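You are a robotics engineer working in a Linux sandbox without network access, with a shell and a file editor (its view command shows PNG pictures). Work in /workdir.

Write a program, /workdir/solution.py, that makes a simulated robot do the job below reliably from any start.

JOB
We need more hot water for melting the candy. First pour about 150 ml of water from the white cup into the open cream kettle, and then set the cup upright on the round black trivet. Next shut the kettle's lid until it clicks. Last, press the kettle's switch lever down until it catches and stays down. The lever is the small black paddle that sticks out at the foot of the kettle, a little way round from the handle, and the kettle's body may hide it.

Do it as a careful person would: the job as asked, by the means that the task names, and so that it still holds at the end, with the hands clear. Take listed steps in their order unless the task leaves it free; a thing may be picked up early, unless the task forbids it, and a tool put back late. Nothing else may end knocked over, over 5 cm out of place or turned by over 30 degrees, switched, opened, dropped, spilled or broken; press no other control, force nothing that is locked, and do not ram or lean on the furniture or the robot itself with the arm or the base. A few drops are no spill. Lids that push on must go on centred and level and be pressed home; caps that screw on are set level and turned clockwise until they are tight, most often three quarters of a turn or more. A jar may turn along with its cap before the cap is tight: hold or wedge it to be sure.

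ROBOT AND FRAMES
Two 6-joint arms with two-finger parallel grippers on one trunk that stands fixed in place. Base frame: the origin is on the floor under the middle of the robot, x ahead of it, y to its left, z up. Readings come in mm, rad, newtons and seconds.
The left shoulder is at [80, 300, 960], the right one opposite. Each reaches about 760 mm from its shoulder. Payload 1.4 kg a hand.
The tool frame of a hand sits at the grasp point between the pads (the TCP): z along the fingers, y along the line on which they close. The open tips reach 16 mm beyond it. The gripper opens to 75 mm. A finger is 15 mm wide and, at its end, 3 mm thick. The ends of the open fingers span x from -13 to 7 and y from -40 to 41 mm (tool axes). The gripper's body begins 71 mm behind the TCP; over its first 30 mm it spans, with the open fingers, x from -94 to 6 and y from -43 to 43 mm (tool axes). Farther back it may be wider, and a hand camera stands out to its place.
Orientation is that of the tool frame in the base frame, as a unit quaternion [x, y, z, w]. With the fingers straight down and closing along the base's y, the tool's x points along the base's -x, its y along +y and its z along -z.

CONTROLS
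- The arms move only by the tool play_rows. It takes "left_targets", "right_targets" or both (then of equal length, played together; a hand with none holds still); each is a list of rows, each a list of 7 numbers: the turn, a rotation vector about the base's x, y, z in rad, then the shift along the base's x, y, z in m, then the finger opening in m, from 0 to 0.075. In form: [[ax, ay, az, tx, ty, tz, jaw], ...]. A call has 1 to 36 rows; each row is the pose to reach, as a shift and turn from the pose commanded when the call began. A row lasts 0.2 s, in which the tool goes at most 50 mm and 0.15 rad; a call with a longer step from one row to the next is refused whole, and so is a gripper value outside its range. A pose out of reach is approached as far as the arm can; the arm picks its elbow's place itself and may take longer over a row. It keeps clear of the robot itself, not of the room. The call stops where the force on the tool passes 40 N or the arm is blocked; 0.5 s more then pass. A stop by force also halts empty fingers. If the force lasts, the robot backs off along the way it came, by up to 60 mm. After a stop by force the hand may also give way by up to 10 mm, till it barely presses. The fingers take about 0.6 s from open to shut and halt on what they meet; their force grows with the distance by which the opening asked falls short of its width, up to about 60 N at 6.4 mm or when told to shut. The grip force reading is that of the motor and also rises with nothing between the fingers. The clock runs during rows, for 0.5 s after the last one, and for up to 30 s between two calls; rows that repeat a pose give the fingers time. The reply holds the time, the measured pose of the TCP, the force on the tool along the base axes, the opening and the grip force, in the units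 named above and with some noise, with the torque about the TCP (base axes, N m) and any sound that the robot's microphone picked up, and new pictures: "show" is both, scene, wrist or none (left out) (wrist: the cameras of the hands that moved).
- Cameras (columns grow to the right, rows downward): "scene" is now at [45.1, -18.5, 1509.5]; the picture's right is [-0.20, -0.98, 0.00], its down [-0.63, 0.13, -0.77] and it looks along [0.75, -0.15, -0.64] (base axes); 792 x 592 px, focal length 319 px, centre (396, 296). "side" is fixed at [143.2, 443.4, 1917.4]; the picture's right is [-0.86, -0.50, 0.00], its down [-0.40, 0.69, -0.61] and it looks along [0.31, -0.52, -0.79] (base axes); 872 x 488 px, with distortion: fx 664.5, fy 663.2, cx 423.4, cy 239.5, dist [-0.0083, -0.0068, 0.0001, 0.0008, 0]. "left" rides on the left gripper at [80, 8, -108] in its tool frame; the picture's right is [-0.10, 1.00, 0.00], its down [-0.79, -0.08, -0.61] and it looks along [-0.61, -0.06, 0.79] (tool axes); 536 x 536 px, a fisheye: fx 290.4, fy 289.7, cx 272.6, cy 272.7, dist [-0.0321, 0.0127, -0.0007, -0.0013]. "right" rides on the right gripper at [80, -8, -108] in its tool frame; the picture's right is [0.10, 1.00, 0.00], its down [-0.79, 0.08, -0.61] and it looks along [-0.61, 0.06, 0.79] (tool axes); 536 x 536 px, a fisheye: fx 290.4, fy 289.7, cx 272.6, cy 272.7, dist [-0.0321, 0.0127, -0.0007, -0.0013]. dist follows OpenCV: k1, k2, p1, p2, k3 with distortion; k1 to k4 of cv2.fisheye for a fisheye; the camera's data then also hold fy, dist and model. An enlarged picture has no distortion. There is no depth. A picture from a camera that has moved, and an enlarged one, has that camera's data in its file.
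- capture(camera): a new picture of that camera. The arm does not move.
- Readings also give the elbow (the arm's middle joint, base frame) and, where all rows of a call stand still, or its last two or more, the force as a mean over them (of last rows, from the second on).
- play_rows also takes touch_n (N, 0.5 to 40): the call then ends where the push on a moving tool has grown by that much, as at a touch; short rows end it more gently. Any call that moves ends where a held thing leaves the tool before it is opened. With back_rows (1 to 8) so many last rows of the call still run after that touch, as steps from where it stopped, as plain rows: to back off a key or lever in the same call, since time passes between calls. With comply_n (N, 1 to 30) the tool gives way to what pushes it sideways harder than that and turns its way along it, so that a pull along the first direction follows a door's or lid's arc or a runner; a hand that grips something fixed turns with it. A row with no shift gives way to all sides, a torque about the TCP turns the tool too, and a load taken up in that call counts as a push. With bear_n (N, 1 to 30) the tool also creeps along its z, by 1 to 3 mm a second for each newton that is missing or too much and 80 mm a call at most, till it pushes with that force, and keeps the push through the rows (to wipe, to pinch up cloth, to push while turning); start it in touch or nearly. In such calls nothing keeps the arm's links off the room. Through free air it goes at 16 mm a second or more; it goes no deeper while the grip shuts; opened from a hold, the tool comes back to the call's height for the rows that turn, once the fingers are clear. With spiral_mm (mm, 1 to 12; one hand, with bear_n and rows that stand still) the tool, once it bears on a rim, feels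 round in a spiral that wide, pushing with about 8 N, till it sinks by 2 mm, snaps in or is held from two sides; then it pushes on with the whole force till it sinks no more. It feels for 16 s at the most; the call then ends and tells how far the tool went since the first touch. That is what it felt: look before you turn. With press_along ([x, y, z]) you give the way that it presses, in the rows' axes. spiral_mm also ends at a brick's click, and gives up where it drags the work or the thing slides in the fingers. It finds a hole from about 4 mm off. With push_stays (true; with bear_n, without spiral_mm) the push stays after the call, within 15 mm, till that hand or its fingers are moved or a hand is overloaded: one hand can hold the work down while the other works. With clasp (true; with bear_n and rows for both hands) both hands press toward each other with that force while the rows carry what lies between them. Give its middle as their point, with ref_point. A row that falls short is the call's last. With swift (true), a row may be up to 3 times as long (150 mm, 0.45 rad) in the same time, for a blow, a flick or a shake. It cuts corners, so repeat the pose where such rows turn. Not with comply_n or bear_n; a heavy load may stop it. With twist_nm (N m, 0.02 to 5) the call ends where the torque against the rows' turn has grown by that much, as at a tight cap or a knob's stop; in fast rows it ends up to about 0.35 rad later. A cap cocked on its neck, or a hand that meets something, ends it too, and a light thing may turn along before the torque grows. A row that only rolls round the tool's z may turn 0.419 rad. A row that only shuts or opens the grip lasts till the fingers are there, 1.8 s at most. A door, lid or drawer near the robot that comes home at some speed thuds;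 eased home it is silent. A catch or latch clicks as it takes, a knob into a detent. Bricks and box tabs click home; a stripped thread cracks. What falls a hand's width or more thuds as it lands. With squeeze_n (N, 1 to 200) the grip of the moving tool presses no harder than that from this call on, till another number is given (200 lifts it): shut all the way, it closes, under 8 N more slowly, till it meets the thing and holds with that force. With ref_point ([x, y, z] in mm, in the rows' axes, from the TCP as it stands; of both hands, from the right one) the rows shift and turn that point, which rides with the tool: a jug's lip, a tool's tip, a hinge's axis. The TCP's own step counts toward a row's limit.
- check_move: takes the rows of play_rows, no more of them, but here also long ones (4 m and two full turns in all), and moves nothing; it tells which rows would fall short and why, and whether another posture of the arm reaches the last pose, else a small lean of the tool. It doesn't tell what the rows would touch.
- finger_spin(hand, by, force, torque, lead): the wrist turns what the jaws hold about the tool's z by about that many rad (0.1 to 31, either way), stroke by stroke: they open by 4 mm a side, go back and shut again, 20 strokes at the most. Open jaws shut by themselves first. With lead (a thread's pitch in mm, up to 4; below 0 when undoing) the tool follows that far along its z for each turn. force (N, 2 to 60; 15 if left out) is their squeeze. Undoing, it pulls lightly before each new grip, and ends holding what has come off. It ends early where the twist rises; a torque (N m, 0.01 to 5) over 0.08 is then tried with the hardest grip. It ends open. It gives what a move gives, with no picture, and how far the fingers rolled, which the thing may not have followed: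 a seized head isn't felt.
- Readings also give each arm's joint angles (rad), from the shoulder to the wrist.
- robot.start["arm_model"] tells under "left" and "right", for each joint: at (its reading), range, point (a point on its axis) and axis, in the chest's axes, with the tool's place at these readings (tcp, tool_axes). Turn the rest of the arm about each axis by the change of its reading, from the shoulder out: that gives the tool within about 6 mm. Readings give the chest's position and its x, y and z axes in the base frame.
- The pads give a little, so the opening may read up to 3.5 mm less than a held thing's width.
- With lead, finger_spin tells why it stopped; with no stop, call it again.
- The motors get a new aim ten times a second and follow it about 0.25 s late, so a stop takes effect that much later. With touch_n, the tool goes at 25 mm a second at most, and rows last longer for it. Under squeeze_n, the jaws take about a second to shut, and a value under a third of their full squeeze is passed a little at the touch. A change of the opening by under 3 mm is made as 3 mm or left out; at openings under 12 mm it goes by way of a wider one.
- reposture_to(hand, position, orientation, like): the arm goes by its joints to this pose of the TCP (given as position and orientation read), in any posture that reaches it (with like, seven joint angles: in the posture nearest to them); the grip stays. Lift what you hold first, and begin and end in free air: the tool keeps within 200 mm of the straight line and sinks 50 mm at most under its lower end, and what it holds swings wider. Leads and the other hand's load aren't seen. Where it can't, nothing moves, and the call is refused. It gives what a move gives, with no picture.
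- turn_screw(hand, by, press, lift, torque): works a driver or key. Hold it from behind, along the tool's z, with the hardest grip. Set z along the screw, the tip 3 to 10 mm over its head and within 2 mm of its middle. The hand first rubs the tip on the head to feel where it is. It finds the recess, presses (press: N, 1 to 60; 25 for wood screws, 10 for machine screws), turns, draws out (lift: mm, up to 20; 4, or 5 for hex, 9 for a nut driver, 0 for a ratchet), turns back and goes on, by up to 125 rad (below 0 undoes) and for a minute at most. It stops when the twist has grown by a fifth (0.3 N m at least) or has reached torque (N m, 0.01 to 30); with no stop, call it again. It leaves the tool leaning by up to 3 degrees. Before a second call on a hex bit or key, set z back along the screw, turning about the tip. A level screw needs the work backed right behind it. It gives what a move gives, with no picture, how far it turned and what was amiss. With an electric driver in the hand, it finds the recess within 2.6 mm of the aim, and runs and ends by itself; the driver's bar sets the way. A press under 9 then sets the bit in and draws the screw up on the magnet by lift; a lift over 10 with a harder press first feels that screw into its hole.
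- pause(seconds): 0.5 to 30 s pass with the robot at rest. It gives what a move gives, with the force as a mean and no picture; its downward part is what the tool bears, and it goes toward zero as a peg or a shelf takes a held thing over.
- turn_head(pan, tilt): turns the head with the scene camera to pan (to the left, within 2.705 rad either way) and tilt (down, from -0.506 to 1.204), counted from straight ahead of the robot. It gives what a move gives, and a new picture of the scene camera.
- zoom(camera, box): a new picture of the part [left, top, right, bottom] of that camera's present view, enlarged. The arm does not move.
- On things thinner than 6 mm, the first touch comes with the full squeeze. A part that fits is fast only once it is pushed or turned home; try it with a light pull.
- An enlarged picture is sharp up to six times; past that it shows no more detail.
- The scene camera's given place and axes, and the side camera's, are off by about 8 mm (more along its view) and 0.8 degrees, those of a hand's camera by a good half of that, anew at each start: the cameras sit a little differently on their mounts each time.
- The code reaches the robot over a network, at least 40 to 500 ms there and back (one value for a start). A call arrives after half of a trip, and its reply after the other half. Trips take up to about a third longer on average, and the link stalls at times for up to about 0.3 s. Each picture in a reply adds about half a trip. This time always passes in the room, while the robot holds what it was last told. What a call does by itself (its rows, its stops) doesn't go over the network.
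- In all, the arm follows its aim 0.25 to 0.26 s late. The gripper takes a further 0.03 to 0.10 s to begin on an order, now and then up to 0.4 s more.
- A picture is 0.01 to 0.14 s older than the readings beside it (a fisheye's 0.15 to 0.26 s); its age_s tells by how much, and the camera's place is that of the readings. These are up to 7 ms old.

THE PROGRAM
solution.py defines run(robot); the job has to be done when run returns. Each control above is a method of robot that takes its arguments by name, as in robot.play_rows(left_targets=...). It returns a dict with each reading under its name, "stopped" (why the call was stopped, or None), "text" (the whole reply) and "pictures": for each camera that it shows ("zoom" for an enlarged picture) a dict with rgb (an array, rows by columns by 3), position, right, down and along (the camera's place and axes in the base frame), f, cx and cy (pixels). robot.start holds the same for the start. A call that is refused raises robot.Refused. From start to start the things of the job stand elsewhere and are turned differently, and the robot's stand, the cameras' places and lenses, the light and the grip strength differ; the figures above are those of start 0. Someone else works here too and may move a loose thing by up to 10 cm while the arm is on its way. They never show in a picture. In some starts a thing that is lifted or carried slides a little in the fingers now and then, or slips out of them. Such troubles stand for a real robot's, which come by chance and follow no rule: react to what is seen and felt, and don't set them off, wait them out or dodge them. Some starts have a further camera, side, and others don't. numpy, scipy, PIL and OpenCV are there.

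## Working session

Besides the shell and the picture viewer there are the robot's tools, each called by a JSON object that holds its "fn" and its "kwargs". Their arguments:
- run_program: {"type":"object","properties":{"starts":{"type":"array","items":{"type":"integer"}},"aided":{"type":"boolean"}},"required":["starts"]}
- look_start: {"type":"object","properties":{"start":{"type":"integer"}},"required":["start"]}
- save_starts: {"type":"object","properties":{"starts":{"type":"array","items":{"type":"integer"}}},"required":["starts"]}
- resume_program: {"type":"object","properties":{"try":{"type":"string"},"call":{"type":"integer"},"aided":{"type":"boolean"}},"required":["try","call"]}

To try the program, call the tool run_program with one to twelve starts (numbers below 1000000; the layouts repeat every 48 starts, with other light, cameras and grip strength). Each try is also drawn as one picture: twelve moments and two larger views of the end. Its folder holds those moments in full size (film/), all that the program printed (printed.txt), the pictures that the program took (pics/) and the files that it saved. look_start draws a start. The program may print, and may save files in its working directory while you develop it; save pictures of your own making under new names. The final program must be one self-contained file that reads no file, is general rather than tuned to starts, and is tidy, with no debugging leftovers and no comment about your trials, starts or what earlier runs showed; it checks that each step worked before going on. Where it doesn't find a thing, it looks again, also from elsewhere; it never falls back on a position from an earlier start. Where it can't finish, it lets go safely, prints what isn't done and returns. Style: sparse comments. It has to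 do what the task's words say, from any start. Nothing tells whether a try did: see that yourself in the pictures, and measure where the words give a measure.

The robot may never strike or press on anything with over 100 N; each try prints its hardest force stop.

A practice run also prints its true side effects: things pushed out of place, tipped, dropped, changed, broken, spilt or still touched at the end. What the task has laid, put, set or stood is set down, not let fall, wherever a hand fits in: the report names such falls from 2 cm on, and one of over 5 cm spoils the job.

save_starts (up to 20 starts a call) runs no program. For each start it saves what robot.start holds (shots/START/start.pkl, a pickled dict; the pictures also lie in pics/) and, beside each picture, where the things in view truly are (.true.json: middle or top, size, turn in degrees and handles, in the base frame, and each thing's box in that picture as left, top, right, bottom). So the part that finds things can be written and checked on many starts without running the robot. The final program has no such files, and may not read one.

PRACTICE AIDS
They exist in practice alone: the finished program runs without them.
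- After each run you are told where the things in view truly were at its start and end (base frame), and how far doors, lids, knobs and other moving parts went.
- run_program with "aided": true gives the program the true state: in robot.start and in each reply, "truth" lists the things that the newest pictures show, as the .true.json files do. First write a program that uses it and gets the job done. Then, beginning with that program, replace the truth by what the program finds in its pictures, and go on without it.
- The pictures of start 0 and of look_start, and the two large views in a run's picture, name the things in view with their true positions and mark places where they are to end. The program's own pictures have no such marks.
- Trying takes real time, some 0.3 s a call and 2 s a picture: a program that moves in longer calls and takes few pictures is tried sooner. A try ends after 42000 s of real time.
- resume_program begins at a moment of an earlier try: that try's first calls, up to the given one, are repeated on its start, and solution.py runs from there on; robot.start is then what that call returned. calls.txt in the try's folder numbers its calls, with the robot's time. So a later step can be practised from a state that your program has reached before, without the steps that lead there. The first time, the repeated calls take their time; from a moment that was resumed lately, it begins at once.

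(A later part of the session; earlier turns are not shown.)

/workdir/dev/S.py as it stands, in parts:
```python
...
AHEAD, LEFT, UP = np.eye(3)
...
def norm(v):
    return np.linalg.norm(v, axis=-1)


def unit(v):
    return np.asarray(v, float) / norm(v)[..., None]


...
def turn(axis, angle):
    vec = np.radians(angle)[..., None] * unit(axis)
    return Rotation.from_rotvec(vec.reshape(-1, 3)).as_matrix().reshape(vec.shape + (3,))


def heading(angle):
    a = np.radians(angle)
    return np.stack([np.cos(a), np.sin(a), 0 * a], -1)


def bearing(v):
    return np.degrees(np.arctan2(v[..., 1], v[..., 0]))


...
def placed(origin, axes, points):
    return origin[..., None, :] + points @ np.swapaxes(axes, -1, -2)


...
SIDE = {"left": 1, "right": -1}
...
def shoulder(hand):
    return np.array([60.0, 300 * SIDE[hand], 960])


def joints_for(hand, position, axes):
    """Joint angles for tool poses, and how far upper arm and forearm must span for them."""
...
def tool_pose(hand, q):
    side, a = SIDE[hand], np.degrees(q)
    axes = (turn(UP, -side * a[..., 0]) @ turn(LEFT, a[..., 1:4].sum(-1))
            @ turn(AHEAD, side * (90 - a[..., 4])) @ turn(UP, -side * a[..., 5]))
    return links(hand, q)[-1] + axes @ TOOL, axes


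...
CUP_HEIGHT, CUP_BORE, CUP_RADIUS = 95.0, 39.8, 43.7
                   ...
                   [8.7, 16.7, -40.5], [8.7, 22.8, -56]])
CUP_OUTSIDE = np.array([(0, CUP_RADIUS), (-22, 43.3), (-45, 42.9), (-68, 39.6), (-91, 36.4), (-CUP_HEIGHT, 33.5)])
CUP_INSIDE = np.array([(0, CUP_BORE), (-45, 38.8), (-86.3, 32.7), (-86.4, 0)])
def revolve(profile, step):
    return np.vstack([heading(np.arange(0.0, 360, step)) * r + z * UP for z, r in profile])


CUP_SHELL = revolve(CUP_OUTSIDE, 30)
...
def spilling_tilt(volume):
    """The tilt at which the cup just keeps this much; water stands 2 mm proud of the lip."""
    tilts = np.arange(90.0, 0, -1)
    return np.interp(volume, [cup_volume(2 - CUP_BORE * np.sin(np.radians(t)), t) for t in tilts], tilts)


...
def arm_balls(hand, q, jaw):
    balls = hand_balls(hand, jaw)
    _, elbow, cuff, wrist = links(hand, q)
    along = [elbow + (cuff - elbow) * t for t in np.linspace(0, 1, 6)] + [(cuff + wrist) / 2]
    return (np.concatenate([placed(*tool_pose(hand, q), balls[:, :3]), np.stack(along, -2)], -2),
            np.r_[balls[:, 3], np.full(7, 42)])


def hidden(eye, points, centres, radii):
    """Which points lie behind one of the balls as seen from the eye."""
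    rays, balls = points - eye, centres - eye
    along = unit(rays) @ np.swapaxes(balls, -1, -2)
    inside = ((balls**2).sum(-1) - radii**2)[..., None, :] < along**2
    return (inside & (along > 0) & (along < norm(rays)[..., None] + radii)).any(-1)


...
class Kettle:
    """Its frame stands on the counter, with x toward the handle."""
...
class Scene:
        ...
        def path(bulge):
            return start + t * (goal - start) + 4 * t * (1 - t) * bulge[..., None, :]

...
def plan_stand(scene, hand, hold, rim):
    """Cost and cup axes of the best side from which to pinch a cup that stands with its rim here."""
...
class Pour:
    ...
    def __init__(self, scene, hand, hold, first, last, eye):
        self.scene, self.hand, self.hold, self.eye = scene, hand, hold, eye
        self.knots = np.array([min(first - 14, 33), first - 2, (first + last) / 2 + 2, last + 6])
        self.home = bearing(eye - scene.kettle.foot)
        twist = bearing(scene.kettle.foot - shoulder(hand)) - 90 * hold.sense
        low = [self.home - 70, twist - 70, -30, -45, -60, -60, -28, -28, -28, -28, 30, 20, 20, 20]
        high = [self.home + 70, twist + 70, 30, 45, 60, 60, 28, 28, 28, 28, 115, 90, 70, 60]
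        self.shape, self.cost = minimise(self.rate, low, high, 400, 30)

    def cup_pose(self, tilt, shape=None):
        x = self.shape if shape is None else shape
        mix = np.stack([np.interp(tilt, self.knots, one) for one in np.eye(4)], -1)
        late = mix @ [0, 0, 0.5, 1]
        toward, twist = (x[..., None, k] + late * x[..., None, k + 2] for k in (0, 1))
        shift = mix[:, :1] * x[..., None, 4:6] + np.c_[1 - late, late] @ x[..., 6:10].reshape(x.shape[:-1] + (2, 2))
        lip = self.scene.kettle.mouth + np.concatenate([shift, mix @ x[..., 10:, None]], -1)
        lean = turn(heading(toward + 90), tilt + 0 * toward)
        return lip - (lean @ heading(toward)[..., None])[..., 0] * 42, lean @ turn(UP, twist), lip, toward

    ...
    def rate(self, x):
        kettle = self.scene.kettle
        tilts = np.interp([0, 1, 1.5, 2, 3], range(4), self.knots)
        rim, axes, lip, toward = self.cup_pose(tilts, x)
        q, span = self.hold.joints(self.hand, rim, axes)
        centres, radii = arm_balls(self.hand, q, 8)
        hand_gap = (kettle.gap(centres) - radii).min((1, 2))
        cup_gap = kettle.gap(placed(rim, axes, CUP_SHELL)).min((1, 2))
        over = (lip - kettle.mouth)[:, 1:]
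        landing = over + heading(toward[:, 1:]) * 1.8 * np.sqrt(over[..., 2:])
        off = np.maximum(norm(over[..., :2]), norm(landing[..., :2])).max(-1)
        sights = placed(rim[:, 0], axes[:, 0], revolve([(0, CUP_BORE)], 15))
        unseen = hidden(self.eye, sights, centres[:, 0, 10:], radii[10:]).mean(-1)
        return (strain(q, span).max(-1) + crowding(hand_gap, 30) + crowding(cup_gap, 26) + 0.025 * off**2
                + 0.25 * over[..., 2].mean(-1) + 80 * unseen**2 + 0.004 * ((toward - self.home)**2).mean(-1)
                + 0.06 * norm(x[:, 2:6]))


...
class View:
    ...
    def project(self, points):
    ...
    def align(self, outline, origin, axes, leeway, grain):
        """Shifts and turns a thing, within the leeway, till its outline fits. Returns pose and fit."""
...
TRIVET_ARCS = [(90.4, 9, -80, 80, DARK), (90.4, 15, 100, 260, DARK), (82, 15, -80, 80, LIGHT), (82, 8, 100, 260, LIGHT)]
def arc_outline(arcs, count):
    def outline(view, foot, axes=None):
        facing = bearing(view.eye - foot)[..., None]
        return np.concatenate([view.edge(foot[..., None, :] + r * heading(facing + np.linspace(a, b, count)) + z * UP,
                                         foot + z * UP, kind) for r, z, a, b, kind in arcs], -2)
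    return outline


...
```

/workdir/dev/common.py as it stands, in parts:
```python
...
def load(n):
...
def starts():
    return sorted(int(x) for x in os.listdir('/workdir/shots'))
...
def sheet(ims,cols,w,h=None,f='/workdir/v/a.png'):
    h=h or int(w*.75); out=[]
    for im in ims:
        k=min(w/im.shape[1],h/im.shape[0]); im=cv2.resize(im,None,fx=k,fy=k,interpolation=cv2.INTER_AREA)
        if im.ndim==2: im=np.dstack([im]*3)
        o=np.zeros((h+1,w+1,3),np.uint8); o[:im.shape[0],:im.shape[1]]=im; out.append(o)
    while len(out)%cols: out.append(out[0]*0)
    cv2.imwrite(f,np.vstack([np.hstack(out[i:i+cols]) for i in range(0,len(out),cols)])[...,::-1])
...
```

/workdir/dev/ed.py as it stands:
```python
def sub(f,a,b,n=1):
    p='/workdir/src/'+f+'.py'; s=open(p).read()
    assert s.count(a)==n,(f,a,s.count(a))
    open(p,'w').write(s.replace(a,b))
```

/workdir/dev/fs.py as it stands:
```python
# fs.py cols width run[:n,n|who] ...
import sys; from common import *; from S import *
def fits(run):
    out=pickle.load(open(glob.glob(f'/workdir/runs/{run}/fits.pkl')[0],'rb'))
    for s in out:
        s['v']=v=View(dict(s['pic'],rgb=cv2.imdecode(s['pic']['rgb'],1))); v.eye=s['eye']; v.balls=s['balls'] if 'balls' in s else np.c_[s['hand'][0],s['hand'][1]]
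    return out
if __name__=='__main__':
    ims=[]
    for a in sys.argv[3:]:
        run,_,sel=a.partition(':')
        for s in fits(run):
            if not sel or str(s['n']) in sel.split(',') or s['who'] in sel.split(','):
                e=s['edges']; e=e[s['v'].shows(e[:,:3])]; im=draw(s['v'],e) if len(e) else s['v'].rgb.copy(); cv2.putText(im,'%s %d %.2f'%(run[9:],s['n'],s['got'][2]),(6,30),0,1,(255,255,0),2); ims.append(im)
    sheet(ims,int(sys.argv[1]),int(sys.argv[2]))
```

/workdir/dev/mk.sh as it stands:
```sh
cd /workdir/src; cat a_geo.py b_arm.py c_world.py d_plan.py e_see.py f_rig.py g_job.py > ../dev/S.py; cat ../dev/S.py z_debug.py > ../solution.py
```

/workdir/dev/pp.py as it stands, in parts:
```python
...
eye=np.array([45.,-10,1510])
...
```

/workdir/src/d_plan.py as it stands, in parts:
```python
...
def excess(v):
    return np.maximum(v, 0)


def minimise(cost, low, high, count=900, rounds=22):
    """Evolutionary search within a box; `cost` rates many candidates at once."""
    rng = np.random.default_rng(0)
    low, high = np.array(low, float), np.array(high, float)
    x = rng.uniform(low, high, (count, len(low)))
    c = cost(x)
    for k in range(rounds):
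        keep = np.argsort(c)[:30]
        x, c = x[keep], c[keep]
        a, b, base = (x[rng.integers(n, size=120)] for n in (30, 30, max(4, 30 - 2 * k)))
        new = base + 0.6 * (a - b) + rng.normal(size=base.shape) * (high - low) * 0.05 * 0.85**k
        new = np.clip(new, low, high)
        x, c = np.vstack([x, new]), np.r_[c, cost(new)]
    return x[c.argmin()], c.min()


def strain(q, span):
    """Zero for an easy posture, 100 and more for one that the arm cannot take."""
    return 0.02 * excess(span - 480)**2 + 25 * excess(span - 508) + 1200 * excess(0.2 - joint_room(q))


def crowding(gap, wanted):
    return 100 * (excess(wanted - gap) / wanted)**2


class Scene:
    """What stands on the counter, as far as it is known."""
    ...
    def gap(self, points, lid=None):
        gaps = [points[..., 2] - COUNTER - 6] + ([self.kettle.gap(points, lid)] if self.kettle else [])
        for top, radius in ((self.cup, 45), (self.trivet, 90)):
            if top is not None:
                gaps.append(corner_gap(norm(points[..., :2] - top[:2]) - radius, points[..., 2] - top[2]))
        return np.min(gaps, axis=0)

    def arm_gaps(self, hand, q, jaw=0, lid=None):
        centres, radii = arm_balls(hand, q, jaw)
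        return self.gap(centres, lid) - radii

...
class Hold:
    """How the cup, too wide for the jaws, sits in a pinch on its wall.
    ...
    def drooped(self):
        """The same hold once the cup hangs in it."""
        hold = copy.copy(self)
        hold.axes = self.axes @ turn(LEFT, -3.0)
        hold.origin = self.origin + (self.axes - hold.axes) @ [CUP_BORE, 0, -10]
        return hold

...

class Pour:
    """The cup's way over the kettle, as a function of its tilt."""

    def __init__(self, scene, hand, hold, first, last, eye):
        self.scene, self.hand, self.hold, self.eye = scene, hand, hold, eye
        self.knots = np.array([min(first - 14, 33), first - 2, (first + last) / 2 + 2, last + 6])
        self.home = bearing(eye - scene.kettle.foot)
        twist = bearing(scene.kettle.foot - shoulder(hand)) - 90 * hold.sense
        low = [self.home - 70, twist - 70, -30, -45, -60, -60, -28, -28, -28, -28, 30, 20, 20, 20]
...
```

View /workdir/v/a.png

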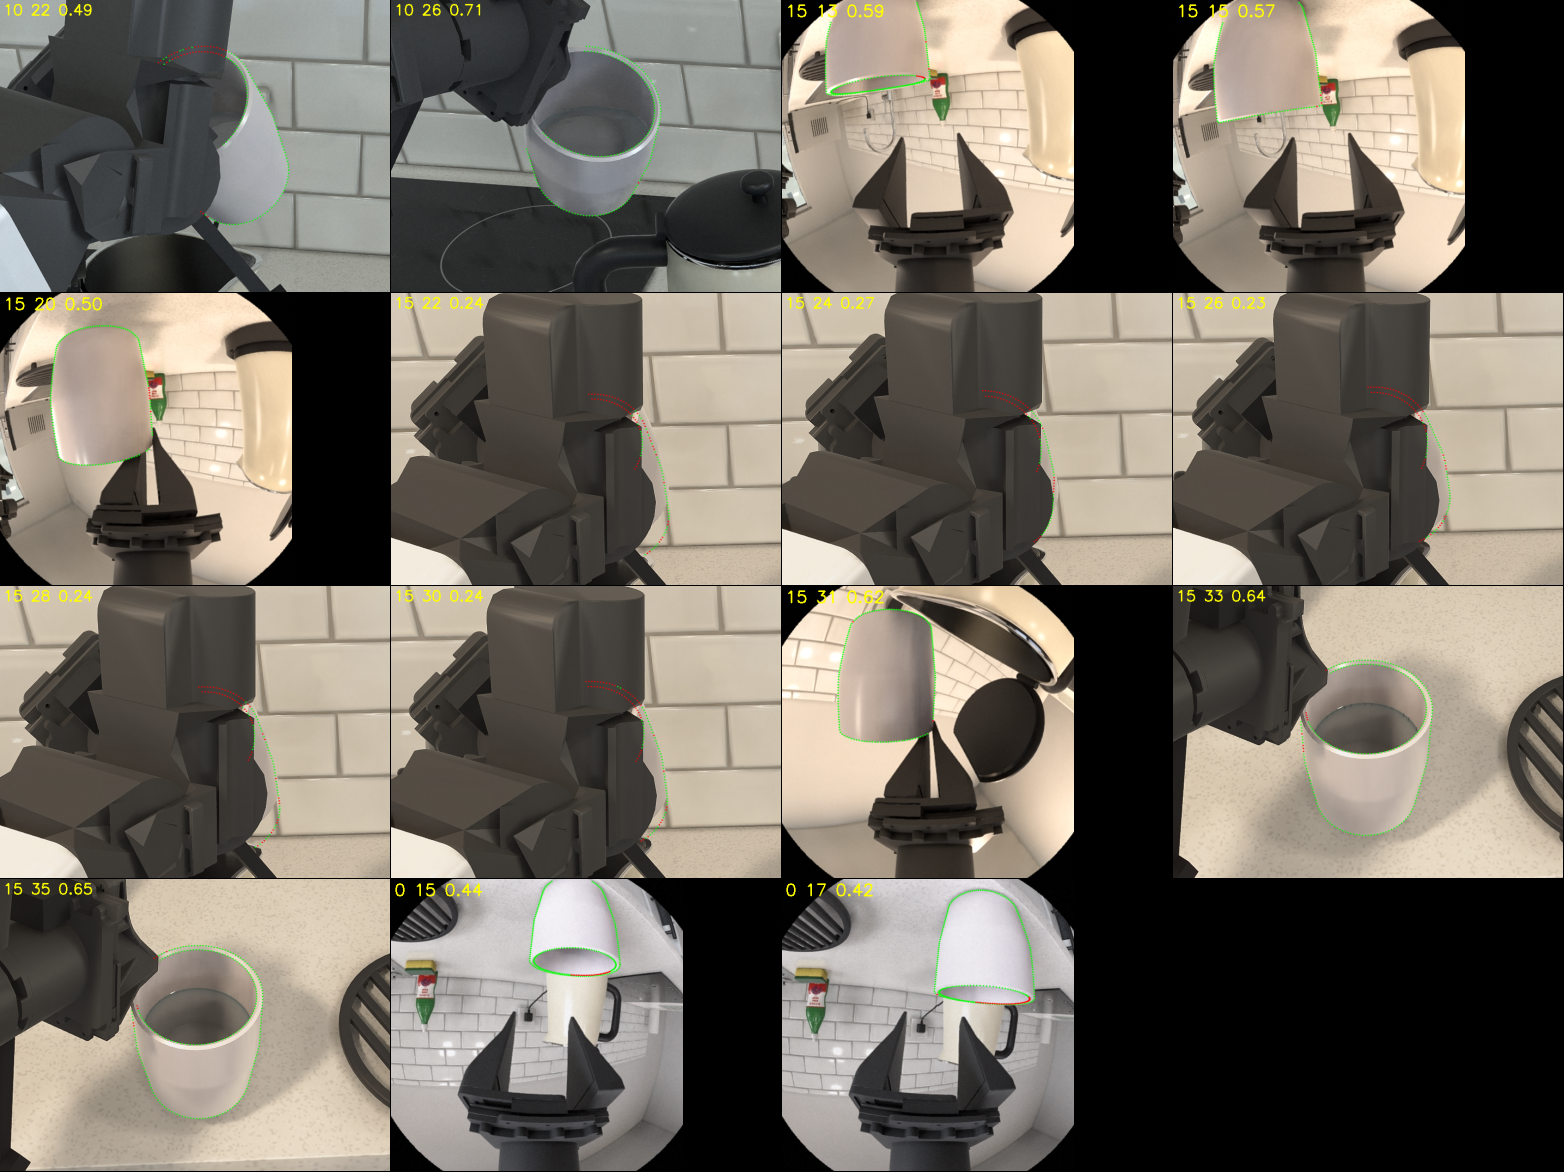

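```bash
cd /workdir/dev; cat > t.py <<'E'
from fs import *
ims=[]
def balls(v,s,im):
    for h,p in s['pose'].items():
        q=joints_for(h,*p)[0]; C,R=arm_balls(h,q,8)
        for c,r in zip(C,R):
            d=unit(c-v.eye); a=unit(np.cross(d,UP)); b=np.cross(d,a); t=np.radians(np.arange(0,360,10))[:,None]
            if (c-v.eye)@v.axes[:,2]>50: cv2.polylines(im,[v.project(c+r*(a*np.cos(t)+b*np.sin(t))).astype(np.int32)],True,(255,255,0),1,cv2.LINE_AA)
    return im
for run,n in (('020_start15',22),('020_start10',26),('020_start15',33)):
    s=[s for s in fits(run) if s['n']==n][0]; ims.append(balls(s['v'],s,s['v'].rgb.copy()))
for run in ('020_start27','020_start10','020_start1'):
    s=[s for s in fits(run) if s['who']=='find_kettle'][1]; ims.append(balls(s['v'],s,s['v'].rgb.copy()))
sheet(ims,3,510)
E
python3 t.py
```

```text
(no output)
```

View /workdir/v/a.png

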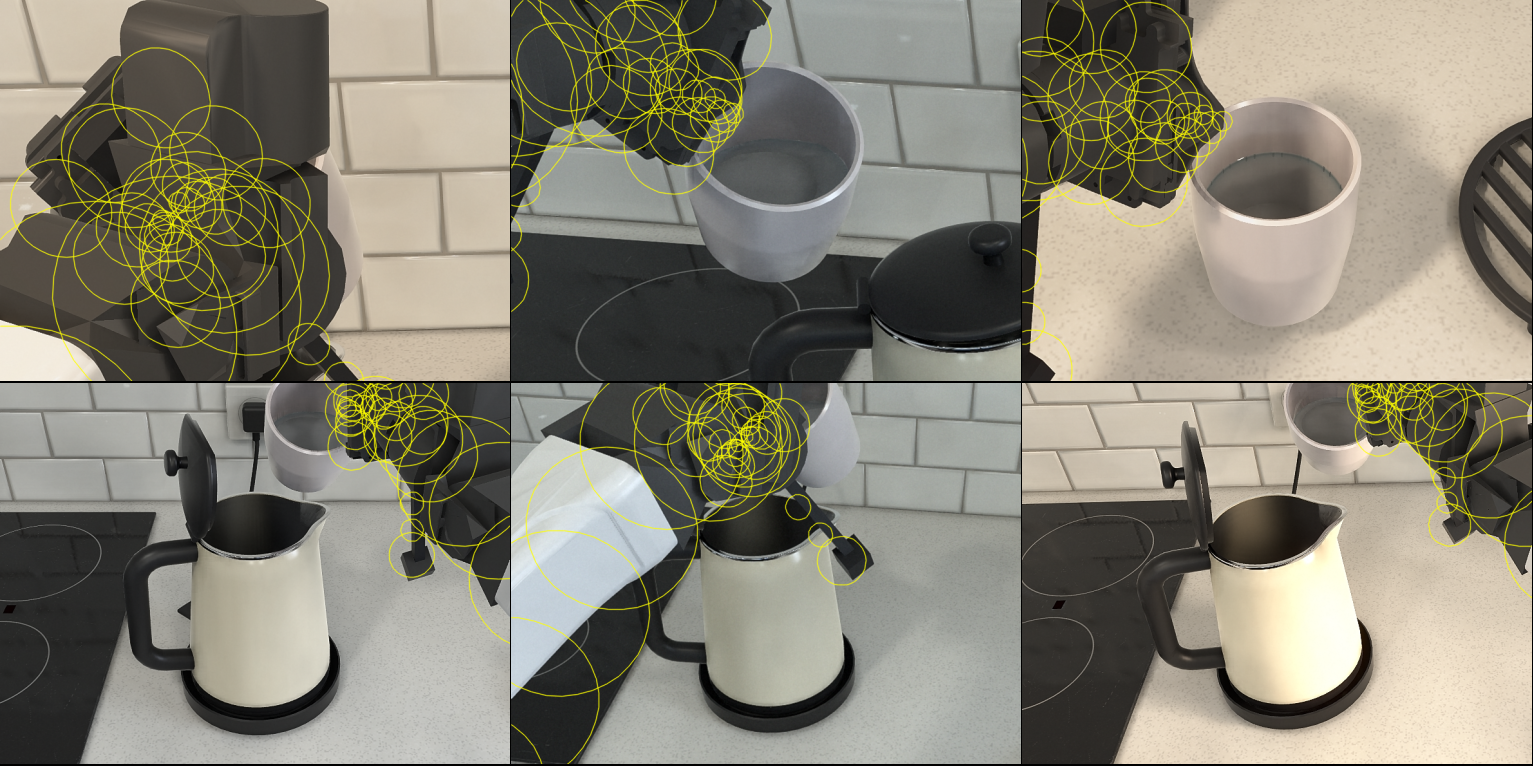

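```bash
cd /workdir/dev; grep -v -e wrist_view -e water ../runs/020_start27/log.txt | sed -n '/pick_cup/,/set_cup_down/p' | sed -n 5,24p | cut -c1-120; grep follow ../runs/020_start15/log.txt | sed -n 9,18p | cut -c1-120; python3 fs.py 5 310 020_start0:find_trivet 020_start27:find_trivet
```

```text
 16   follow right pick_cup [ 491.  -62. 1006.] err [-0. -1. -2.] F [0. 0. 0.] [-0.  1.  2.] o 50.1
 17   follow right pick_cup [491. -62. 996.] err [ 0.  1. -0.] F [0. 0. 0.] [-0.  2.  3.] o 50.1
 19   follow right pick_cup [ 492.  -61. 1028.] err [-0. -1. -5.] F [ 0.  0. -5.] [ 0. -0. -7.] o 7.0
 20 align see_held_cup 0.59 [ 473.  -25. 1030.] d [ 4.  4. -0.] tilt 3.2>5.0 yaw -58 open [75.0, 7.0]
 20 pour plan right 25.0 62 [-178.  -75.    4.   33.  -43.  -40.   -3.  -17.    9.  -25.  100.   80.   50.   30.]
 21   follow right travel [ 651.  -52. 1253.] err [-4. -1.  9.] F [ 0.  0. -5.] [ 3.  0. -2.] o 6.2
 22 align see_held_cup 0.69 [ 627.  -17. 1260.] d [-14.  -5.   7.] tilt 33.7>35.0 yaw -73 open [75.0, 6.2]
 23 align find_kettle 0.49 [657.  46. 910.] d [-0.  0.  0.] tilt 0.0>0.0 yaw 106 open [75.0, 6.2]
 23 pour plan right 25.0 110 [-175.  -75.  -16.   28.  -58.  -49.  -23.  -19.   24.  -26.  111.   79.   54.   24.]
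 24   follow right travel [ 634.  -54. 1251.] err [-0.  1.  2.] F [ 0.  0. -5.] [-2. -1. -4.] o 6.2
 25 align see_held_cup 0.70 [ 611.  -18. 1257.] d [-0. -0.  0.] tilt 32.6>32.7 yaw -77 open [75.0, 6.2]
 26 align find_kettle 0.48 [659.  46. 909.] d [ 1.  0. -1.] tilt 0.0>0.0 yaw 107 open [75.0, 6.2]
 26 pour plan right 25.0 164 [-196.  -87.   16.   42.  -33.  -34.  -28.  -28.    4.  -23.   90.   79.   54.   49.]
 27   follow right travel [ 645.  -68. 1231.] err [ 1. -2.  0.] F [ 0.  0. -5.] [-5. -2. -7.] o 4.7
 28 align see_held_cup 0.67 [ 635.  -33. 1229.] d [ 4. -6. -5.] tilt 32.0>33.4 yaw -93 open [75.0, 4.7]
 29 align find_kettle 0.51 [659.  46. 909.] d [ 1.  1. -1.] tilt 0.0>0.0 yaw 107 open [75.0, 4.7]
 30   follow right pour [ 688.    3. 1232.] err [-1.  1. -4.] F [ 0.  0. -3.] [-7. -2. -4.] o 4.5
 31   follow right pour [ 647.  -58. 1224.] err [ 4.  2. -9.] F [ 0.  0. -3.] [ -8.  -4. -10.] o 4.3
 32   follow right travel [ 639.  -64. 1249.] err [-4. -4. 16.] F [ 0.  0. -3.] [-5. -3. -5.] o 4.3
 33 align see_held_cup 0.67 [ 630.  -27. 1252.] d [3. 3. 1.] tilt 33.6>33.7 yaw -87 open [75.0, 4.3]
 17   follow left pick_cup [ 454.    8. 1010.] err [ 1. -1. -0.] F [0. 0. 0.] [-2.  0.  4.] o 50.0
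 19   follow left pick_cup [ 451.   10. 1042.] err [-1. -0. -4.] F [ 0.  0. -5.] [-0.  1. -9.] o 7.0
 21   follow left travel [ 606.  145. 1228.] err [-3.  0.  8.] F [ 0.  0. -5.] [-4.  3. -8.] o 6.8
 23   follow left travel [ 608.  146. 1221.] err [-0.  1.  1.] F [ 0.  0. -5.] [-2. -1. -3.] o 6.8
 25   follow left travel [ 609.  143. 1216.] err [ 1. -1. -4.] F [ 0.  0. -5.] [-6.  4. -8.] o 3.7
 27   follow left travel [ 609.  145. 1224.] err [0. 1. 4.] F [ 0.  0. -5.] [-1. -1. -1.] o 3.7
 29   follow left travel [ 606.  145. 1220.] err [-2.  1.  0.] F [ 0.  0. -5.] [-2.  1. -3.] o 3.7
 32   follow left travel [ 450.   18. 1059.] err [ 5. -3. -7.] F [ 0.  0. -5.] [ 4. -4. -3.] o 3.7
 34   follow left set_cup_down [ 447.   18. 1049.] err [0. 0. 7.] F [ 0.  0. -5.] [ 0.  0. -2.] o 3.7
 36   follow left set_cup_down [ 447.   18. 1019.] err [1. 0. 3.] F [ 0.  0. -5.] [-1.  1. -2.] o 3.7
```

View /workdir/v/a.png

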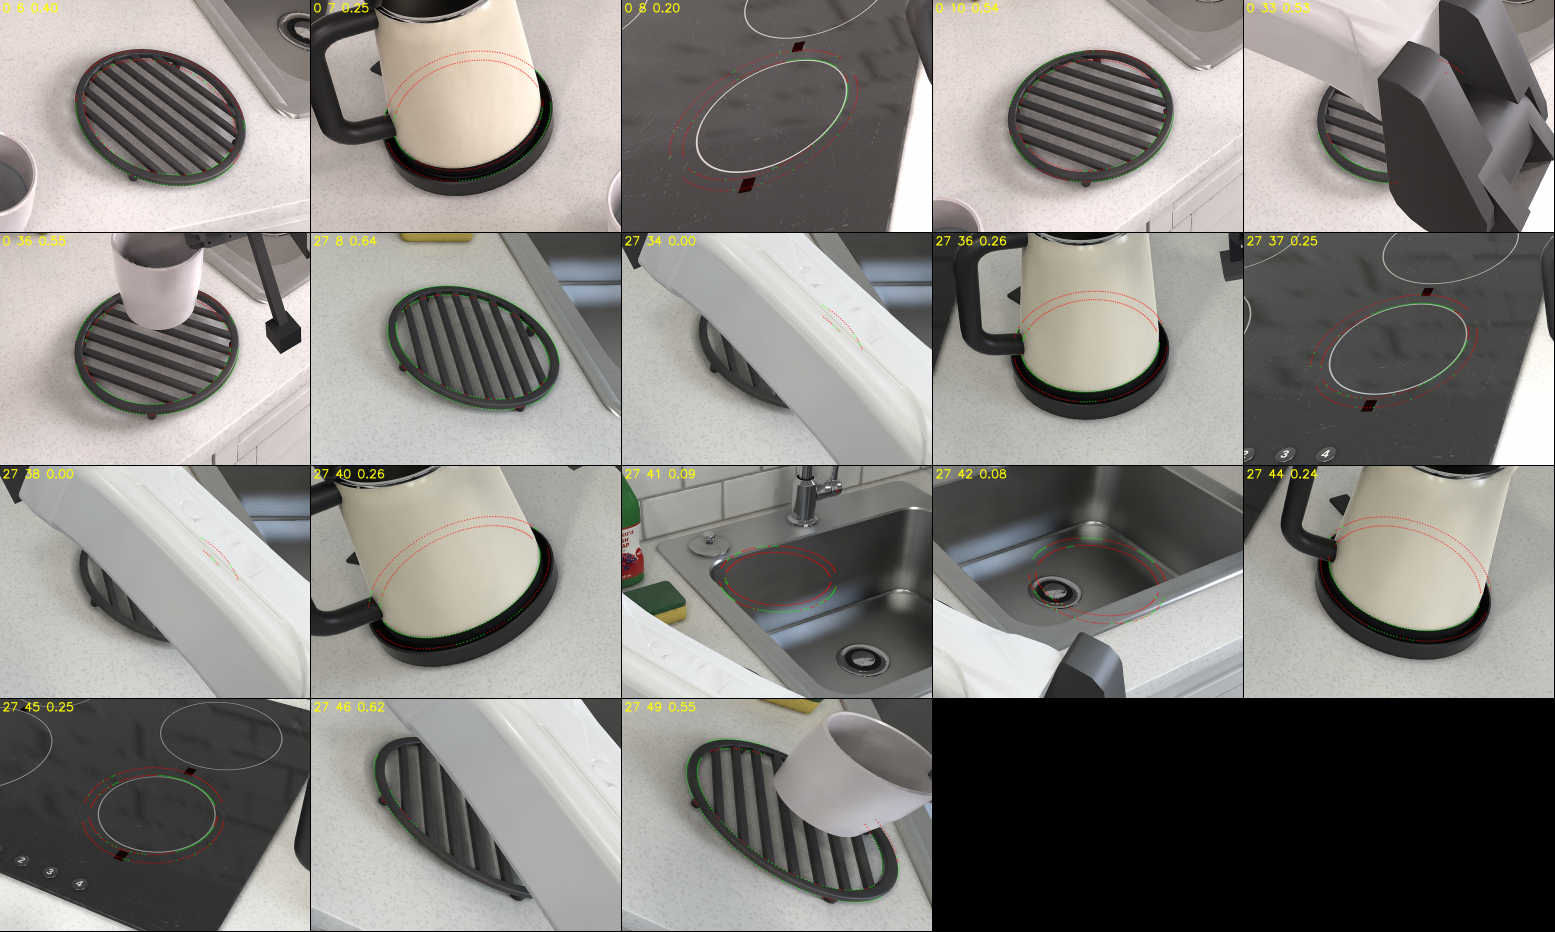

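```bash
cd /workdir/dev; grep -v -e wrist_view -e water ../runs/020_start0/log.txt | sed -n '/^ 3[5-9]/,/^ 46/p' | cut -c1-120; cat > t.py <<'E'
from fs import *
for run in ['019_start2']+['020_start%d'%n for n in(0,1,8,10,15,27)]:
    F=fits(run); T=load(int(run[9:]))[1]; out=[]
    for who,true in (('find_kettle',T['kettle base']['centre'][:2]+[910]),('find_trivet',T['trivet']['centre'][:2]+[910]),('find_cup',T['white cup']['centre'][:2]+[1005])):
        s=[s for s in F if s['who']==who][0]; v=s['v']; got=s['got']
        if who=='find_trivet': got=v.align(arc_outline(TRIVET_ARCS,80),got[0],np.eye(3),[20,20,20,0,0,0],1.5)
        e=got[0]-(v.eye-s['pic']['position'])-true
        out.append('%s %5.1f %.2f'%(str(e.round()).ljust(17),e@unit(true-v.eye),got[2]))
    print(run[9:].ljust(3),*out)
E
python3 t.py
```

```text
 35   follow right travel [ 439. -371. 1068.] err [-1. -3.  3.] F [ 0.  0. -3.] [ 4. -1. -2.] o 7.6
 36 align find_trivet 0.55 [ 447. -329.  910.] d [-0. -1.  0.] tilt 0.0>0.0 yaw -0 open [75.0, 7.6]
 37 align see_held_cup 0.59 [ 430. -329. 1091.] d [-17.   3.  15.] tilt 0.0>3.3 yaw -105 open [75.0, 7.6]
 38   follow right set_cup_down [ 456. -369. 1024.] err [1. 2. 2.] F [ 0.  0. -3.] [-1. -1. -1.] o 7.6
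 39 align see_held_cup 0.55 [ 446. -329. 1048.] d [-1. -2.  0.] tilt 0.5>0.8 yaw -108 open [75.0, 7.6]
 40   follow right set_cup_down [ 464. -372. 1010.] err [ 9. -2. 14.] F [ 0.  0. -3.] [ 1. -1.  4.] o 7.4
 41   follow right set_cup_down [ 464. -372. 1009.] err [ 9. -2. 14.] F [0. 0. 0.] [ 5. -1.  6.] o 7.4
 44   follow right set_cup_down [ 462. -372. 1056.] err [ 1. -0. -2.] F [0. 0. 0.] [-1. -1. -2.] o 39.5
 45   follow right travel [ 251. -478. 1075.] err [-3.  2.  2.] F [0. 0. 0.] [ 0.  1. -1.] o 39.5
 46 align find_cup 0.54 [ 460. -333. 1033.] d [13. -4. 10.] tilt 0.0>0.0 yaw 0 open [75.0, 39.5]
2   [ 5. -2. -2.]       4.4 0.48 [ 9. -4. -3.]       8.5 0.67 [ 3. -1.  2.]       0.8 0.63
0   [-8. -4.  1.]      -6.8 0.54 [-7. -7. 12.]      -9.6 0.61 [-14.   1.   8.]  -14.0 0.57
1   [  8.  -4. -13.]   13.9 0.53 [12. -7. -8.]      14.8 0.64 [ 6. -4. -6.]       8.6 0.51
8   [ 7. -9. -4.]       7.2 0.55 [  4. -10.   0.]    5.7 0.63 [ 0. -6.  4.]      -1.9 0.60
10  [ 6. -5. -9.]       9.1 0.51 [ 4. -7. -6.]       8.5 0.65 [ 2. -4. -2.]       2.7 0.61
15  [ 5. -0. -1.]       3.9 0.51 [ 5. -2.  1.]       2.8 0.66 [1. 1. 5.]         -3.2 0.58
27  [  3.  -4. -10.]    9.0 0.50 [  1.  -6. -11.]   10.4 0.64 [-3. -1. -2.]      -0.1 0.61
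```

```bash
cd /workdir/dev; cat > sl.py <<'E'
from fs import *
for run in sys.argv[1:]:
  for d in sorted(glob.glob('/workdir/runs/'+run)):
    run=os.path.basename(d)
    for s in fits(run):
        if s['who']=='see_held_cup' and s['v'].fisheye:
            p,A=min(s['pose'].values(),key=lambda p:norm(p[0]-s['v'].eye)); rim,B,f=s['got']
            tip=p+A@[5,0,16]
            print(run[9:],s['n'],(rim-p)@A,np.degrees(np.arcsin((B[:,2]@A)[1:])),'tip depth %.1f'%((rim-tip)@B[:,2]),'%.2f'%f)
E
python3 sl.py '020_*'; grep -n "sunk\|SUNK" ../src/x*.py | head
```

```text
0 22 [-5.4 40.2 -3.9] [  2.6 -36.1] tip depth 22.0 0.50
0 34 [-6.5 40.1 -4. ] [  0.7 -36.4] tip depth 21.6 0.55
1 18 [-5.5 38.4 -6.4] [  1.8 -31.3] tip depth 21.9 0.50
1 33 [-4.8 39.2 -3.2] [  1.8 -36.2] tip depth 20.5 0.58
10 20 [ -4.5 -40.3  -3.5] [ -2.1 -32.1] tip depth 19.8 0.54
10 36 [ -4.4 -41.3  -2. ] [ -1.9 -32.1] tip depth 18.9 0.53
15 20 [  0.4 -39.6   2.2] [ -2.3 -20.8] tip depth 10.8 0.50
15 31 [  8.1 -40.4  11.9] [ -9.2 -19.1] tip depth 4.9 0.62
27 20 [-4.  40.9  0.9] [  2.1 -30.2] tip depth 16.8 0.59
27 47 [ 3.8 41.2 10. ] [  6.5 -30.1] tip depth 8.7 0.55
8 20 [-8.2 40.  -3.9] [ -0.  -39.5] tip depth 22.9 0.51
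8 29 [-7.8 39.  -5.2] [ -0.1 -40.2] tip depth 23.4 0.55
```

```bash
cd /workdir/dev; python3 - <<'E'
from ed import sub
p='../src/d_plan.py'; s=open(p).read()
s=s[:s.index('class Pour:')]+'''def carrying(scene, hand, hold, rim, axes, room):
    """Joint angles for poses of the held cup, and their cost in strain and in nearness to things."""
    q, span = hold.joints(hand, rim, axes)
    gaps = scene.arm_gaps(hand, q, 8).min(-1) - 4, scene.gap(placed(rim, axes, CUP_SHELL)).min(-1)
    return q, strain(q, span) + sum(crowding(gap, room) + 15 * excess(12 - gap) for gap in gaps)


def plan_showing(scene, hand, hold, tilt, eye, near):
    """Joint angles, close to those given, at which the eye looks into the tilted cup."""
    def pose(x):
        return x[..., :3], turn(heading(x[..., 3] + 90), tilt + 0 * x[..., 3]) @ turn(UP, x[..., 4])

    def cost(x):
        rim, axes = pose(x)
        q, effort = carrying(scene, hand, hold, rim, axes, 42)
        centres, radii = arm_balls(hand, q, 8)
        unseen = hidden(eye, placed(rim, axes, CUP_SHELL), centres, radii).mean(-1)
        facing = (unit(eye - rim) * axes[..., 2]).sum(-1)
        return effort + 500 * unseen**2 + 200 * excess(0.85 - facing) + 25 * norm(q - near)

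    mouth = scene.kettle.mouth
    middle = np.r_[mouth + [-110, -40, 70], bearing(eye - mouth), bearing(mouth - shoulder(hand)) - 90 * hold.sense]
    half = np.array([130, 160, 110, 50, 70])
    return hold.joints(hand, *pose(minimise(cost, middle - half, middle + half, 500, 16)[0]))[0]


class Pour:
    """The cup's way over the kettle, as a function of its tilt."""

    def __init__(self, scene, hand, hold, first, last, eye, guess=None):
        self.scene, self.hand, self.hold = Scene(scene.kettle), hand, hold
        self.knots = np.array([first - 13, first - 2, (first + last) / 2 + 2, last + 6])
        self.home = bearing(eye - scene.kettle.foot) % 360
        twist = bearing(scene.kettle.foot - shoulder(hand)) - 90 * hold.sense
        low = [self.home - 80, twist - 70, -30, -45, -28, -28, -28, -28, 30, 20, 20, 20]
        high = [self.home + 80, twist + 70, 30, 45, 28, 28, 28, 28, 115, 90, 70, 60]
        self.shape, self.cost = minimise(self.rate, low, high, 400, 30, guess)

    def cup_pose(self, tilt, x):
        mix = np.stack([np.interp(tilt, self.knots, one) for one in np.eye(4)], -1)
        late = mix @ [0, 0, 0.5, 1]
        toward, twist = (x[..., None, k] + late * x[..., None, k + 2] for k in (0, 1))
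        shift = np.c_[1 - late, late] @ x[..., 4:8].reshape(x.shape[:-1] + (2, 2))
        lip = self.scene.kettle.mouth + np.concatenate([shift, mix @ x[..., 8:, None]], -1)
        lean = turn(heading(toward + 90), tilt + 0 * toward)
        return lip - (lean @ heading(toward)[..., None])[..., 0] * 42, lean @ turn(UP, twist), lip, toward

    def joints(self, tilts):
        return self.hold.joints(self.hand, *self.cup_pose(np.array(tilts), self.shape)[:2])[0]

    def rate(self, x):
        rim, axes, lip, toward = self.cup_pose(np.interp([0, 1, 1.5, 2, 2.5, 3], range(4), self.knots), x)
        effort = carrying(self.scene, self.hand, self.hold, rim, axes, 26)[1]
        over = (lip - self.scene.kettle.mouth)[:, 1:]
        landing = over + heading(toward[:, 1:]) * 1.8 * np.sqrt(over[..., 2:])
        off = np.maximum(norm(over[..., :2]), norm(landing[..., :2]))
        wetting = excess((unit(lip - rim) * axes[..., 0]).sum(-1) - 0.4).max(-1)
        worst = sum(0.7 * part.max(-1) + 0.3 * part.mean(-1) for part in (effort, 0.025 * off**2))
        return (worst + 200 * wetting + 0.25 * over[..., 2].mean(-1) + 0.06 * norm(x[:, 2:4])
                + 0.002 * ((toward - self.home)**2).mean(-1))
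'''
open(p,'w').write(s)
sub('d_plan',"count=900, rounds=22):","count=900, rounds=22, guess=None):")
sub('d_plan',"""    c = cost(x)
    for k""","""    if guess is not None:
        x[:30] = guess + np.linspace(0, 0.2, 30)[:, None] * (x[:30] - guess)
    c = cost(x)
    for k""")
sub('c_world',"""    along = [elbow + (cuff - elbow) * t for t in np.linspace(0, 1, 6)] + [(cuff + wrist) / 2]
""","""    top = unit(np.cross(wrist - cuff, np.cross(UP, wrist - shoulder(hand))))
    along = [elbow + (cuff - elbow) * t for t in np.linspace(0, 1, 6)] + [(cuff + wrist) / 2, wrist + 52 * top]
""")
sub('c_world',"np.full(7, 42)","np.full(8, 42)")
sub('c_world',"CUP_OUTSIDE = np.array([(0, CUP_RADIUS), (-22, 43.3), (-45, 42.9), (-68, 39.6), (-91, 36.4), (-CUP_HEIGHT, 33.5)])",
"CUP_OUTSIDE = np.array([(0, CUP_RADIUS), (-22, 43.3), (-45, 42.9), (-68, 39.6), (-91, 36.4), (-CUP_HEIGHT, 33.5)])")
E
sh mk.sh; cat > pp.py <<'E'
from common import *; from S import *; import time, sys
eye=np.array([45.,-10,1510])
def parts(self):
    kettle=self.scene.kettle; x=self.shape[None]
    tilts = np.interp(np.linspace(0,3,13), range(4), self.knots)
    rim, axes, lip, toward = self.cup_pose(tilts, x)
    q, span = self.hold.joints(self.hand, rim, axes)
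    hand_gap = self.scene.arm_gaps(self.hand,q,8).min()
    cup_gap = kettle.gap(placed(rim, axes, revolve(CUP_OUTSIDE,6))).min()
    over = (lip - kettle.mouth)[:, 4:]
    landing = over + heading(toward[:, 4:]) * 1.8 * np.sqrt(over[..., 2:])
    off = np.maximum(norm(over[..., :2]), norm(landing[..., :2])).max()
    qs=plan_showing(self.scene,self.hand,self.hold,30.,eye,q[0,0]); r,A=self.hold.cup_pose(*tool_pose(self.hand,qs))
    uns=hidden(eye,placed(r,A,CUP_SHELL),*arm_balls(self.hand,qs,8)).mean()
    return 's%d h%d c%d off%d t%d/%d | uns%.2f f%.2f dq%.2f %s'%(span.max(),hand_gap,cup_gap,off,x[0,0],x[0,1],uns,unit(eye-r)@A[:,2],norm(qs-q[0,0]),(r-kettle.mouth).astype(int))
if __name__=='__main__':
  for k in [(561,50),(561,150),(611,100),(611,150),(611,200),(661,50),(661,150)]:
    sc=Scene(Kettle(np.array([*k,910.]),turn(UP,110.)))
    for hand,slant in (('right',35.),('right',30.),('left',35.),('left',30.)):
        p=Pour(sc,hand,Hold(slant,1).drooped(),spilling_tilt(200),spilling_tilt(50),eye)
        p2=Pour(sc,hand,Hold(slant,1).drooped(),spilling_tilt(200),spilling_tilt(50),eye,p.shape)
        print(*k,hand[0],int(slant),'%.0f %.0f'%(p.cost,p2.cost),parts(p2) if p2.cost<150 else '')
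E
python3 pp.py
```

```text
561 50 r 35 35 34 s507 h21 c19 off17 t179/-78 | uns0.10 f0.85 dq0.61 [-129  104  130]
561 50 r 30 25 24 s497 h24 c20 off12 t174/-76 | uns0.08 f0.85 dq0.63 [-126  112  132]
561 50 l 35 36 31 s497 h21 c22 off14 t145/-105 | uns0.10 f0.85 dq0.90 [ -90 -163  -40]
561 50 l 30 27 27 s493 h24 c25 off10 t143/-99 | uns0.07 f0.85 dq1.03 [-114 -182  -40]
561 150 r 35 254 251 
561 150 r 30 89 89 s507 h23 c14 off50 t200/-71 | uns0.08 f0.85 dq0.70 [-164   96   85]
561 150 l 35 25 22 s487 h27 c22 off9 t155/-87 | uns0.10 f0.85 dq0.89 [ -30 -179  -40]
561 150 l 30 22 21 s486 h27 c22 off9 t161/-77 | uns0.07 f0.85 dq0.94 [ -75 -181    2]
611 100 r 35 366 366 
611 100 r 30 109 108 s507 h19 c11 off54 t201/-76 | uns0.08 f0.85 dq0.66 [-153  116   72]
611 100 l 35 40 38 s503 h19 c21 off16 t142/-110 | uns0.10 f0.85 dq1.22 [-123 -155  -21]
611 100 l 30 37 30 s495 h23 c21 off14 t141/-105 | uns0.11 f0.85 dq1.10 [ -76 -178  -39]
611 150 r 35 873 872 
611 150 r 30 583 583 
611 150 l 35 32 31 s498 h22 c20 off12 t146/-102 | uns0.10 f0.85 dq1.14 [ -81 -189  -39]
611 150 l 30 27 26 s492 h24 c24 off11 t146/-96 | uns0.11 f0.85 dq1.09 [ -59 -195  -30]
611 200 r 35 1513 1509 
611 200 r 30 1200 1200 
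611 200 l 35 29 28 s491 h24 c22 off11 t148/-98 | uns0.10 f0.86 dq1.24 [ -63 -199  -40]
611 200 l 30 25 24 s489 h26 c24 off10 t154/-87 | uns0.11 f0.85 dq1.06 [ -24 -190  -37]
661 50 r 35 618 616 
661 50 r 30 336 333 
661 50 l 35 304 299 
661 50 l 30 93 91 s507 h15 c15 off41 t136/-126 | uns0.11 f0.85 dq1.33 [-182 -199  -40]
661 150 r 35 1656 1650 
661 150 r 30 1342 1340 
661 150 l 35 59 58 s507 h18 c21 off31 t146/-114 | uns0.10 f0.85 dq1.36 [-135 -199  -40]
661 150 l 30 44 43 s506 h20 c21 off19 t141/-109 | uns0.11 f0.85 dq1.33 [ -94 -183  -39]
```

```bash
cd /workdir/dev; python3 - <<'E'
from ed import sub
sub('d_plan',"-30, -45, -28, -28, -28, -28, 30,","-30, -45, -60, -60, -28, -28, -28, -28, 30,")
sub('d_plan',"30, 45, 28, 28, 28, 28, 115,","30, 45, 60, 60, 28, 28, 28, 28, 120,")
sub('d_plan',"shift = np.c_[1 - late, late] @ x[..., 4:8].reshape(x.shape[:-1] + (2, 2))","shift = mix[:, :1] * x[..., None, 4:6] + np.c_[1 - late, late] @ x[..., 6:10].reshape(x.shape[:-1] + (2, 2))")
sub('d_plan',"mix @ x[..., 8:, None]","mix @ x[..., 10:, None]")
sub('d_plan',"norm(x[:, 2:4])","norm(x[:, 2:6])")
sub('d_plan',"np.interp([0, 1, 1.5, 2, 2.5, 3], range(4)","np.interp([0, 0.5, 1, 1.5, 2, 2.5, 3], range(4)")
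sub('d_plan',"mouth)[:, 1:]","mouth)[:, 2:]")
sub('d_plan',"heading(toward[:, 1:])","heading(toward[:, 2:])")
sub('d_plan',"500 * unseen**2","700 * excess(unseen - 0.1)**2")
sub('d_plan',"rim, axes, 26)[1]","rim, axes, 30)[1]")
E
sh mk.sh; sed -i 's/(611,200),(661,50),(661,150)/(611,0),(661,50),(661,100)/' pp.py; python3 pp.py; cat > t.py <<'E'
from common import *; from S import *
out=[]
for n in starts():
    T=load(n)[1]; k=T['kettle base']['centre']; sc=Scene(Kettle(np.array([*k[:2],910.]),turn(UP,110.)),np.array(T['white cup']['centre'][:2]+[1005]),np.array(T['trivet']['centre'][:2]+[928]))
    out.append('%d(%d,%d) '%(n,k[0],k[1])+' '.join('%s%d/%d'%(h[0],*[min(999,plan_stand(sc,h,Hold(35.,1),r)[0]) for r in (sc.cup,sc.trivet+95*UP)]) for h in SIDE))
print('; '.join(out))
E
python3 t.py
```

```text
561 50 r 35 24 24 s487 h32 c25 off11 t173/-75 | uns0.11 f0.87 dq0.43 [-135   86  136]
561 50 r 30 24 21 s487 h33 c25 off10 t171/-70 | uns0.11 f0.86 dq0.43 [-126  103  136]
561 50 l 35 37 29 s489 h29 c26 off13 t148/-98 | uns0.10 f0.85 dq0.76 [-103 -153  -23]
561 50 l 30 29 25 s486 h31 c27 off11 t149/-92 | uns0.11 f0.85 dq0.76 [ -96 -152   19]
561 150 r 35 55 54 s507 h32 c22 off30 t186/-72 | uns0.11 f0.85 dq0.60 [-85 -71 139]
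561 150 r 30 46 42 s507 h31 c22 off20 t179/-71 | uns0.11 f0.85 dq0.57 [-68 -64 136]
561 150 l 35 26 24 s481 h31 c25 off12 t157/-85 | uns0.10 f0.85 dq0.87 [ -45 -190  -40]
561 150 l 30 25 24 s487 h31 c25 off10 t158/-81 | uns0.11 f0.85 dq0.76 [ -28 -173   13]
611 100 r 35 66 64 s507 h30 c18 off37 t184/-78 | uns0.11 f0.85 dq0.56 [-166   59  117]
611 100 r 30 49 48 s507 h29 c19 off26 t177/-76 | uns0.11 f0.85 dq0.63 [-151   82  109]
611 100 l 35 42 30 s491 h28 c25 off13 t150/-96 | uns0.10 f0.85 dq0.86 [-116 -172  -32]
611 100 l 30 34 27 s488 h30 c26 off13 t149/-92 | uns0.11 f0.85 dq0.88 [-102 -161   13]
611 150 r 35 185 154 
611 150 r 30 100 96 s507 h30 c18 off52 t193/-72 | uns0.11 f0.85 dq0.51 [-165   49  103]
611 150 l 35 30 27 s488 h29 c25 off12 t153/-91 | uns0.11 f0.85 dq0.92 [ -88 -192  -39]
611 150 l 30 27 26 s489 h30 c25 off10 t155/-85 | uns0.11 f0.85 dq0.92 [ -67 -168    1]
611 0 r 35 25 24 s492 h32 c23 off10 t168/-80 | uns0.11 f0.85 dq0.43 [-138   93  136]
611 0 r 30 24 22 s488 h32 c25 off10 t163/-82 | uns0.11 f0.85 dq0.50 [-132  110  134]
611 0 l 35 61 58 s505 h22 c17 off27 t128/-114 | uns0.11 f0.85 dq0.82 [-157 -133  -40]
611 0 l 30 55 49 s499 h24 c20 off24 t127/-111 | uns0.11 f0.85 dq0.84 [-152 -172  -40]
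661 50 r 35 91 88 s507 h27 c18 off49 t188/-82 | uns0.11 f0.85 dq0.47 [-159   80   96]
661 50 r 30 67 66 s507 h28 c21 off38 t176/-83 | uns0.11 f0.85 dq0.58 [-153   83  107]
661 50 l 35 69 66 s507 h23 c22 off32 t137/-116 | uns0.10 f0.85 dq1.15 [-165 -136  -40]
661 50 l 30 60 57 s504 h24 c21 off27 t131/-113 | uns0.11 f0.85 dq0.96 [-172 -189  -39]
661 100 r 35 351 342 
661 100 r 30 167 166 
661 100 l 35 52 49 s506 h25 c23 off22 t139/-109 | uns0.11 f0.85 dq1.09 [-143 -156  -37]
661 100 l 30 51 42 s501 h26 c21 off19 t140/-106 | uns0.11 f0.85 dq0.96 [-132 -186  -38]Traceback (most recent call last):
  File "/workdir/dev/t.py", line 4, in <module>
    T=load(n)[1]; k=T['kettle base']['centre']; sc=Scene(Kettle(np.array([*k[:2],910.]),turn(UP,110.)),np.array(T['white cup']['centre'][:2]+[1005]),np.array(T['trivet']['centre'][:2]+[928]))
                    ~^^^^^^^^^^^^^^^
KeyError: 'kettle base'
```

```bash
cd /workdir/dev; sed -i "s/k=T\['kettle base'\]\['centre'\]/k=np.array(T['kettle']['centre'])+[11,-30,0]/" t.py; python3 t.py
```

```text
0(561,50) l0/999 r0/0; 1(561,150) l0/829 r0/0; 2(561,150) l0/999 r0/0; 3(561,50) l0/999 r0/0; 4(611,100) l0/999 r0/0; 5(561,50) l0/999 r0/0; 6(561,150) l0/999 r0/0; 7(561,50) l0/999 r0/0; 8(611,0) l0/999 r0/0; 9(561,50) l0/999 r0/0; 10(611,200) l0/15 r0/0; 11(611,0) l0/999 r0/0; 12(611,150) l0/999 r0/0; 13(611,100) l0/999 r0/0; 14(611,0) l0/999 r0/0; 15(611,150) l0/999 r0/0; 16(561,100) l0/999 r0/0; 17(561,150) l0/999 r0/0; 18(561,150) l0/999 r0/0; 19(611,100) l0/999 r0/0; 20(561,50) l0/999 r0/0; 21(561,50) l0/999 r0/0; 22(611,100) l0/999 r0/0; 23(611,100) l1/999 r0/0; 24(611,0) l0/999 r0/0; 25(561,100) l0/999 r0/0; 26(561,100) l0/999 r0/0; 27(661,50) l0/999 r0/0; 28(561,50) l0/999 r0/0; 29(611,150) l0/999 r0/0; 30(611,100) l0/999 r0/0; 31(611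,100) l0/999 r0/0; 32(611,100) l648/999 r0/0; 33(561,150) l0/999 r0/0; 34(561,50) l0/999 r0/0; 35(561,150) l0/693 r0/0
```

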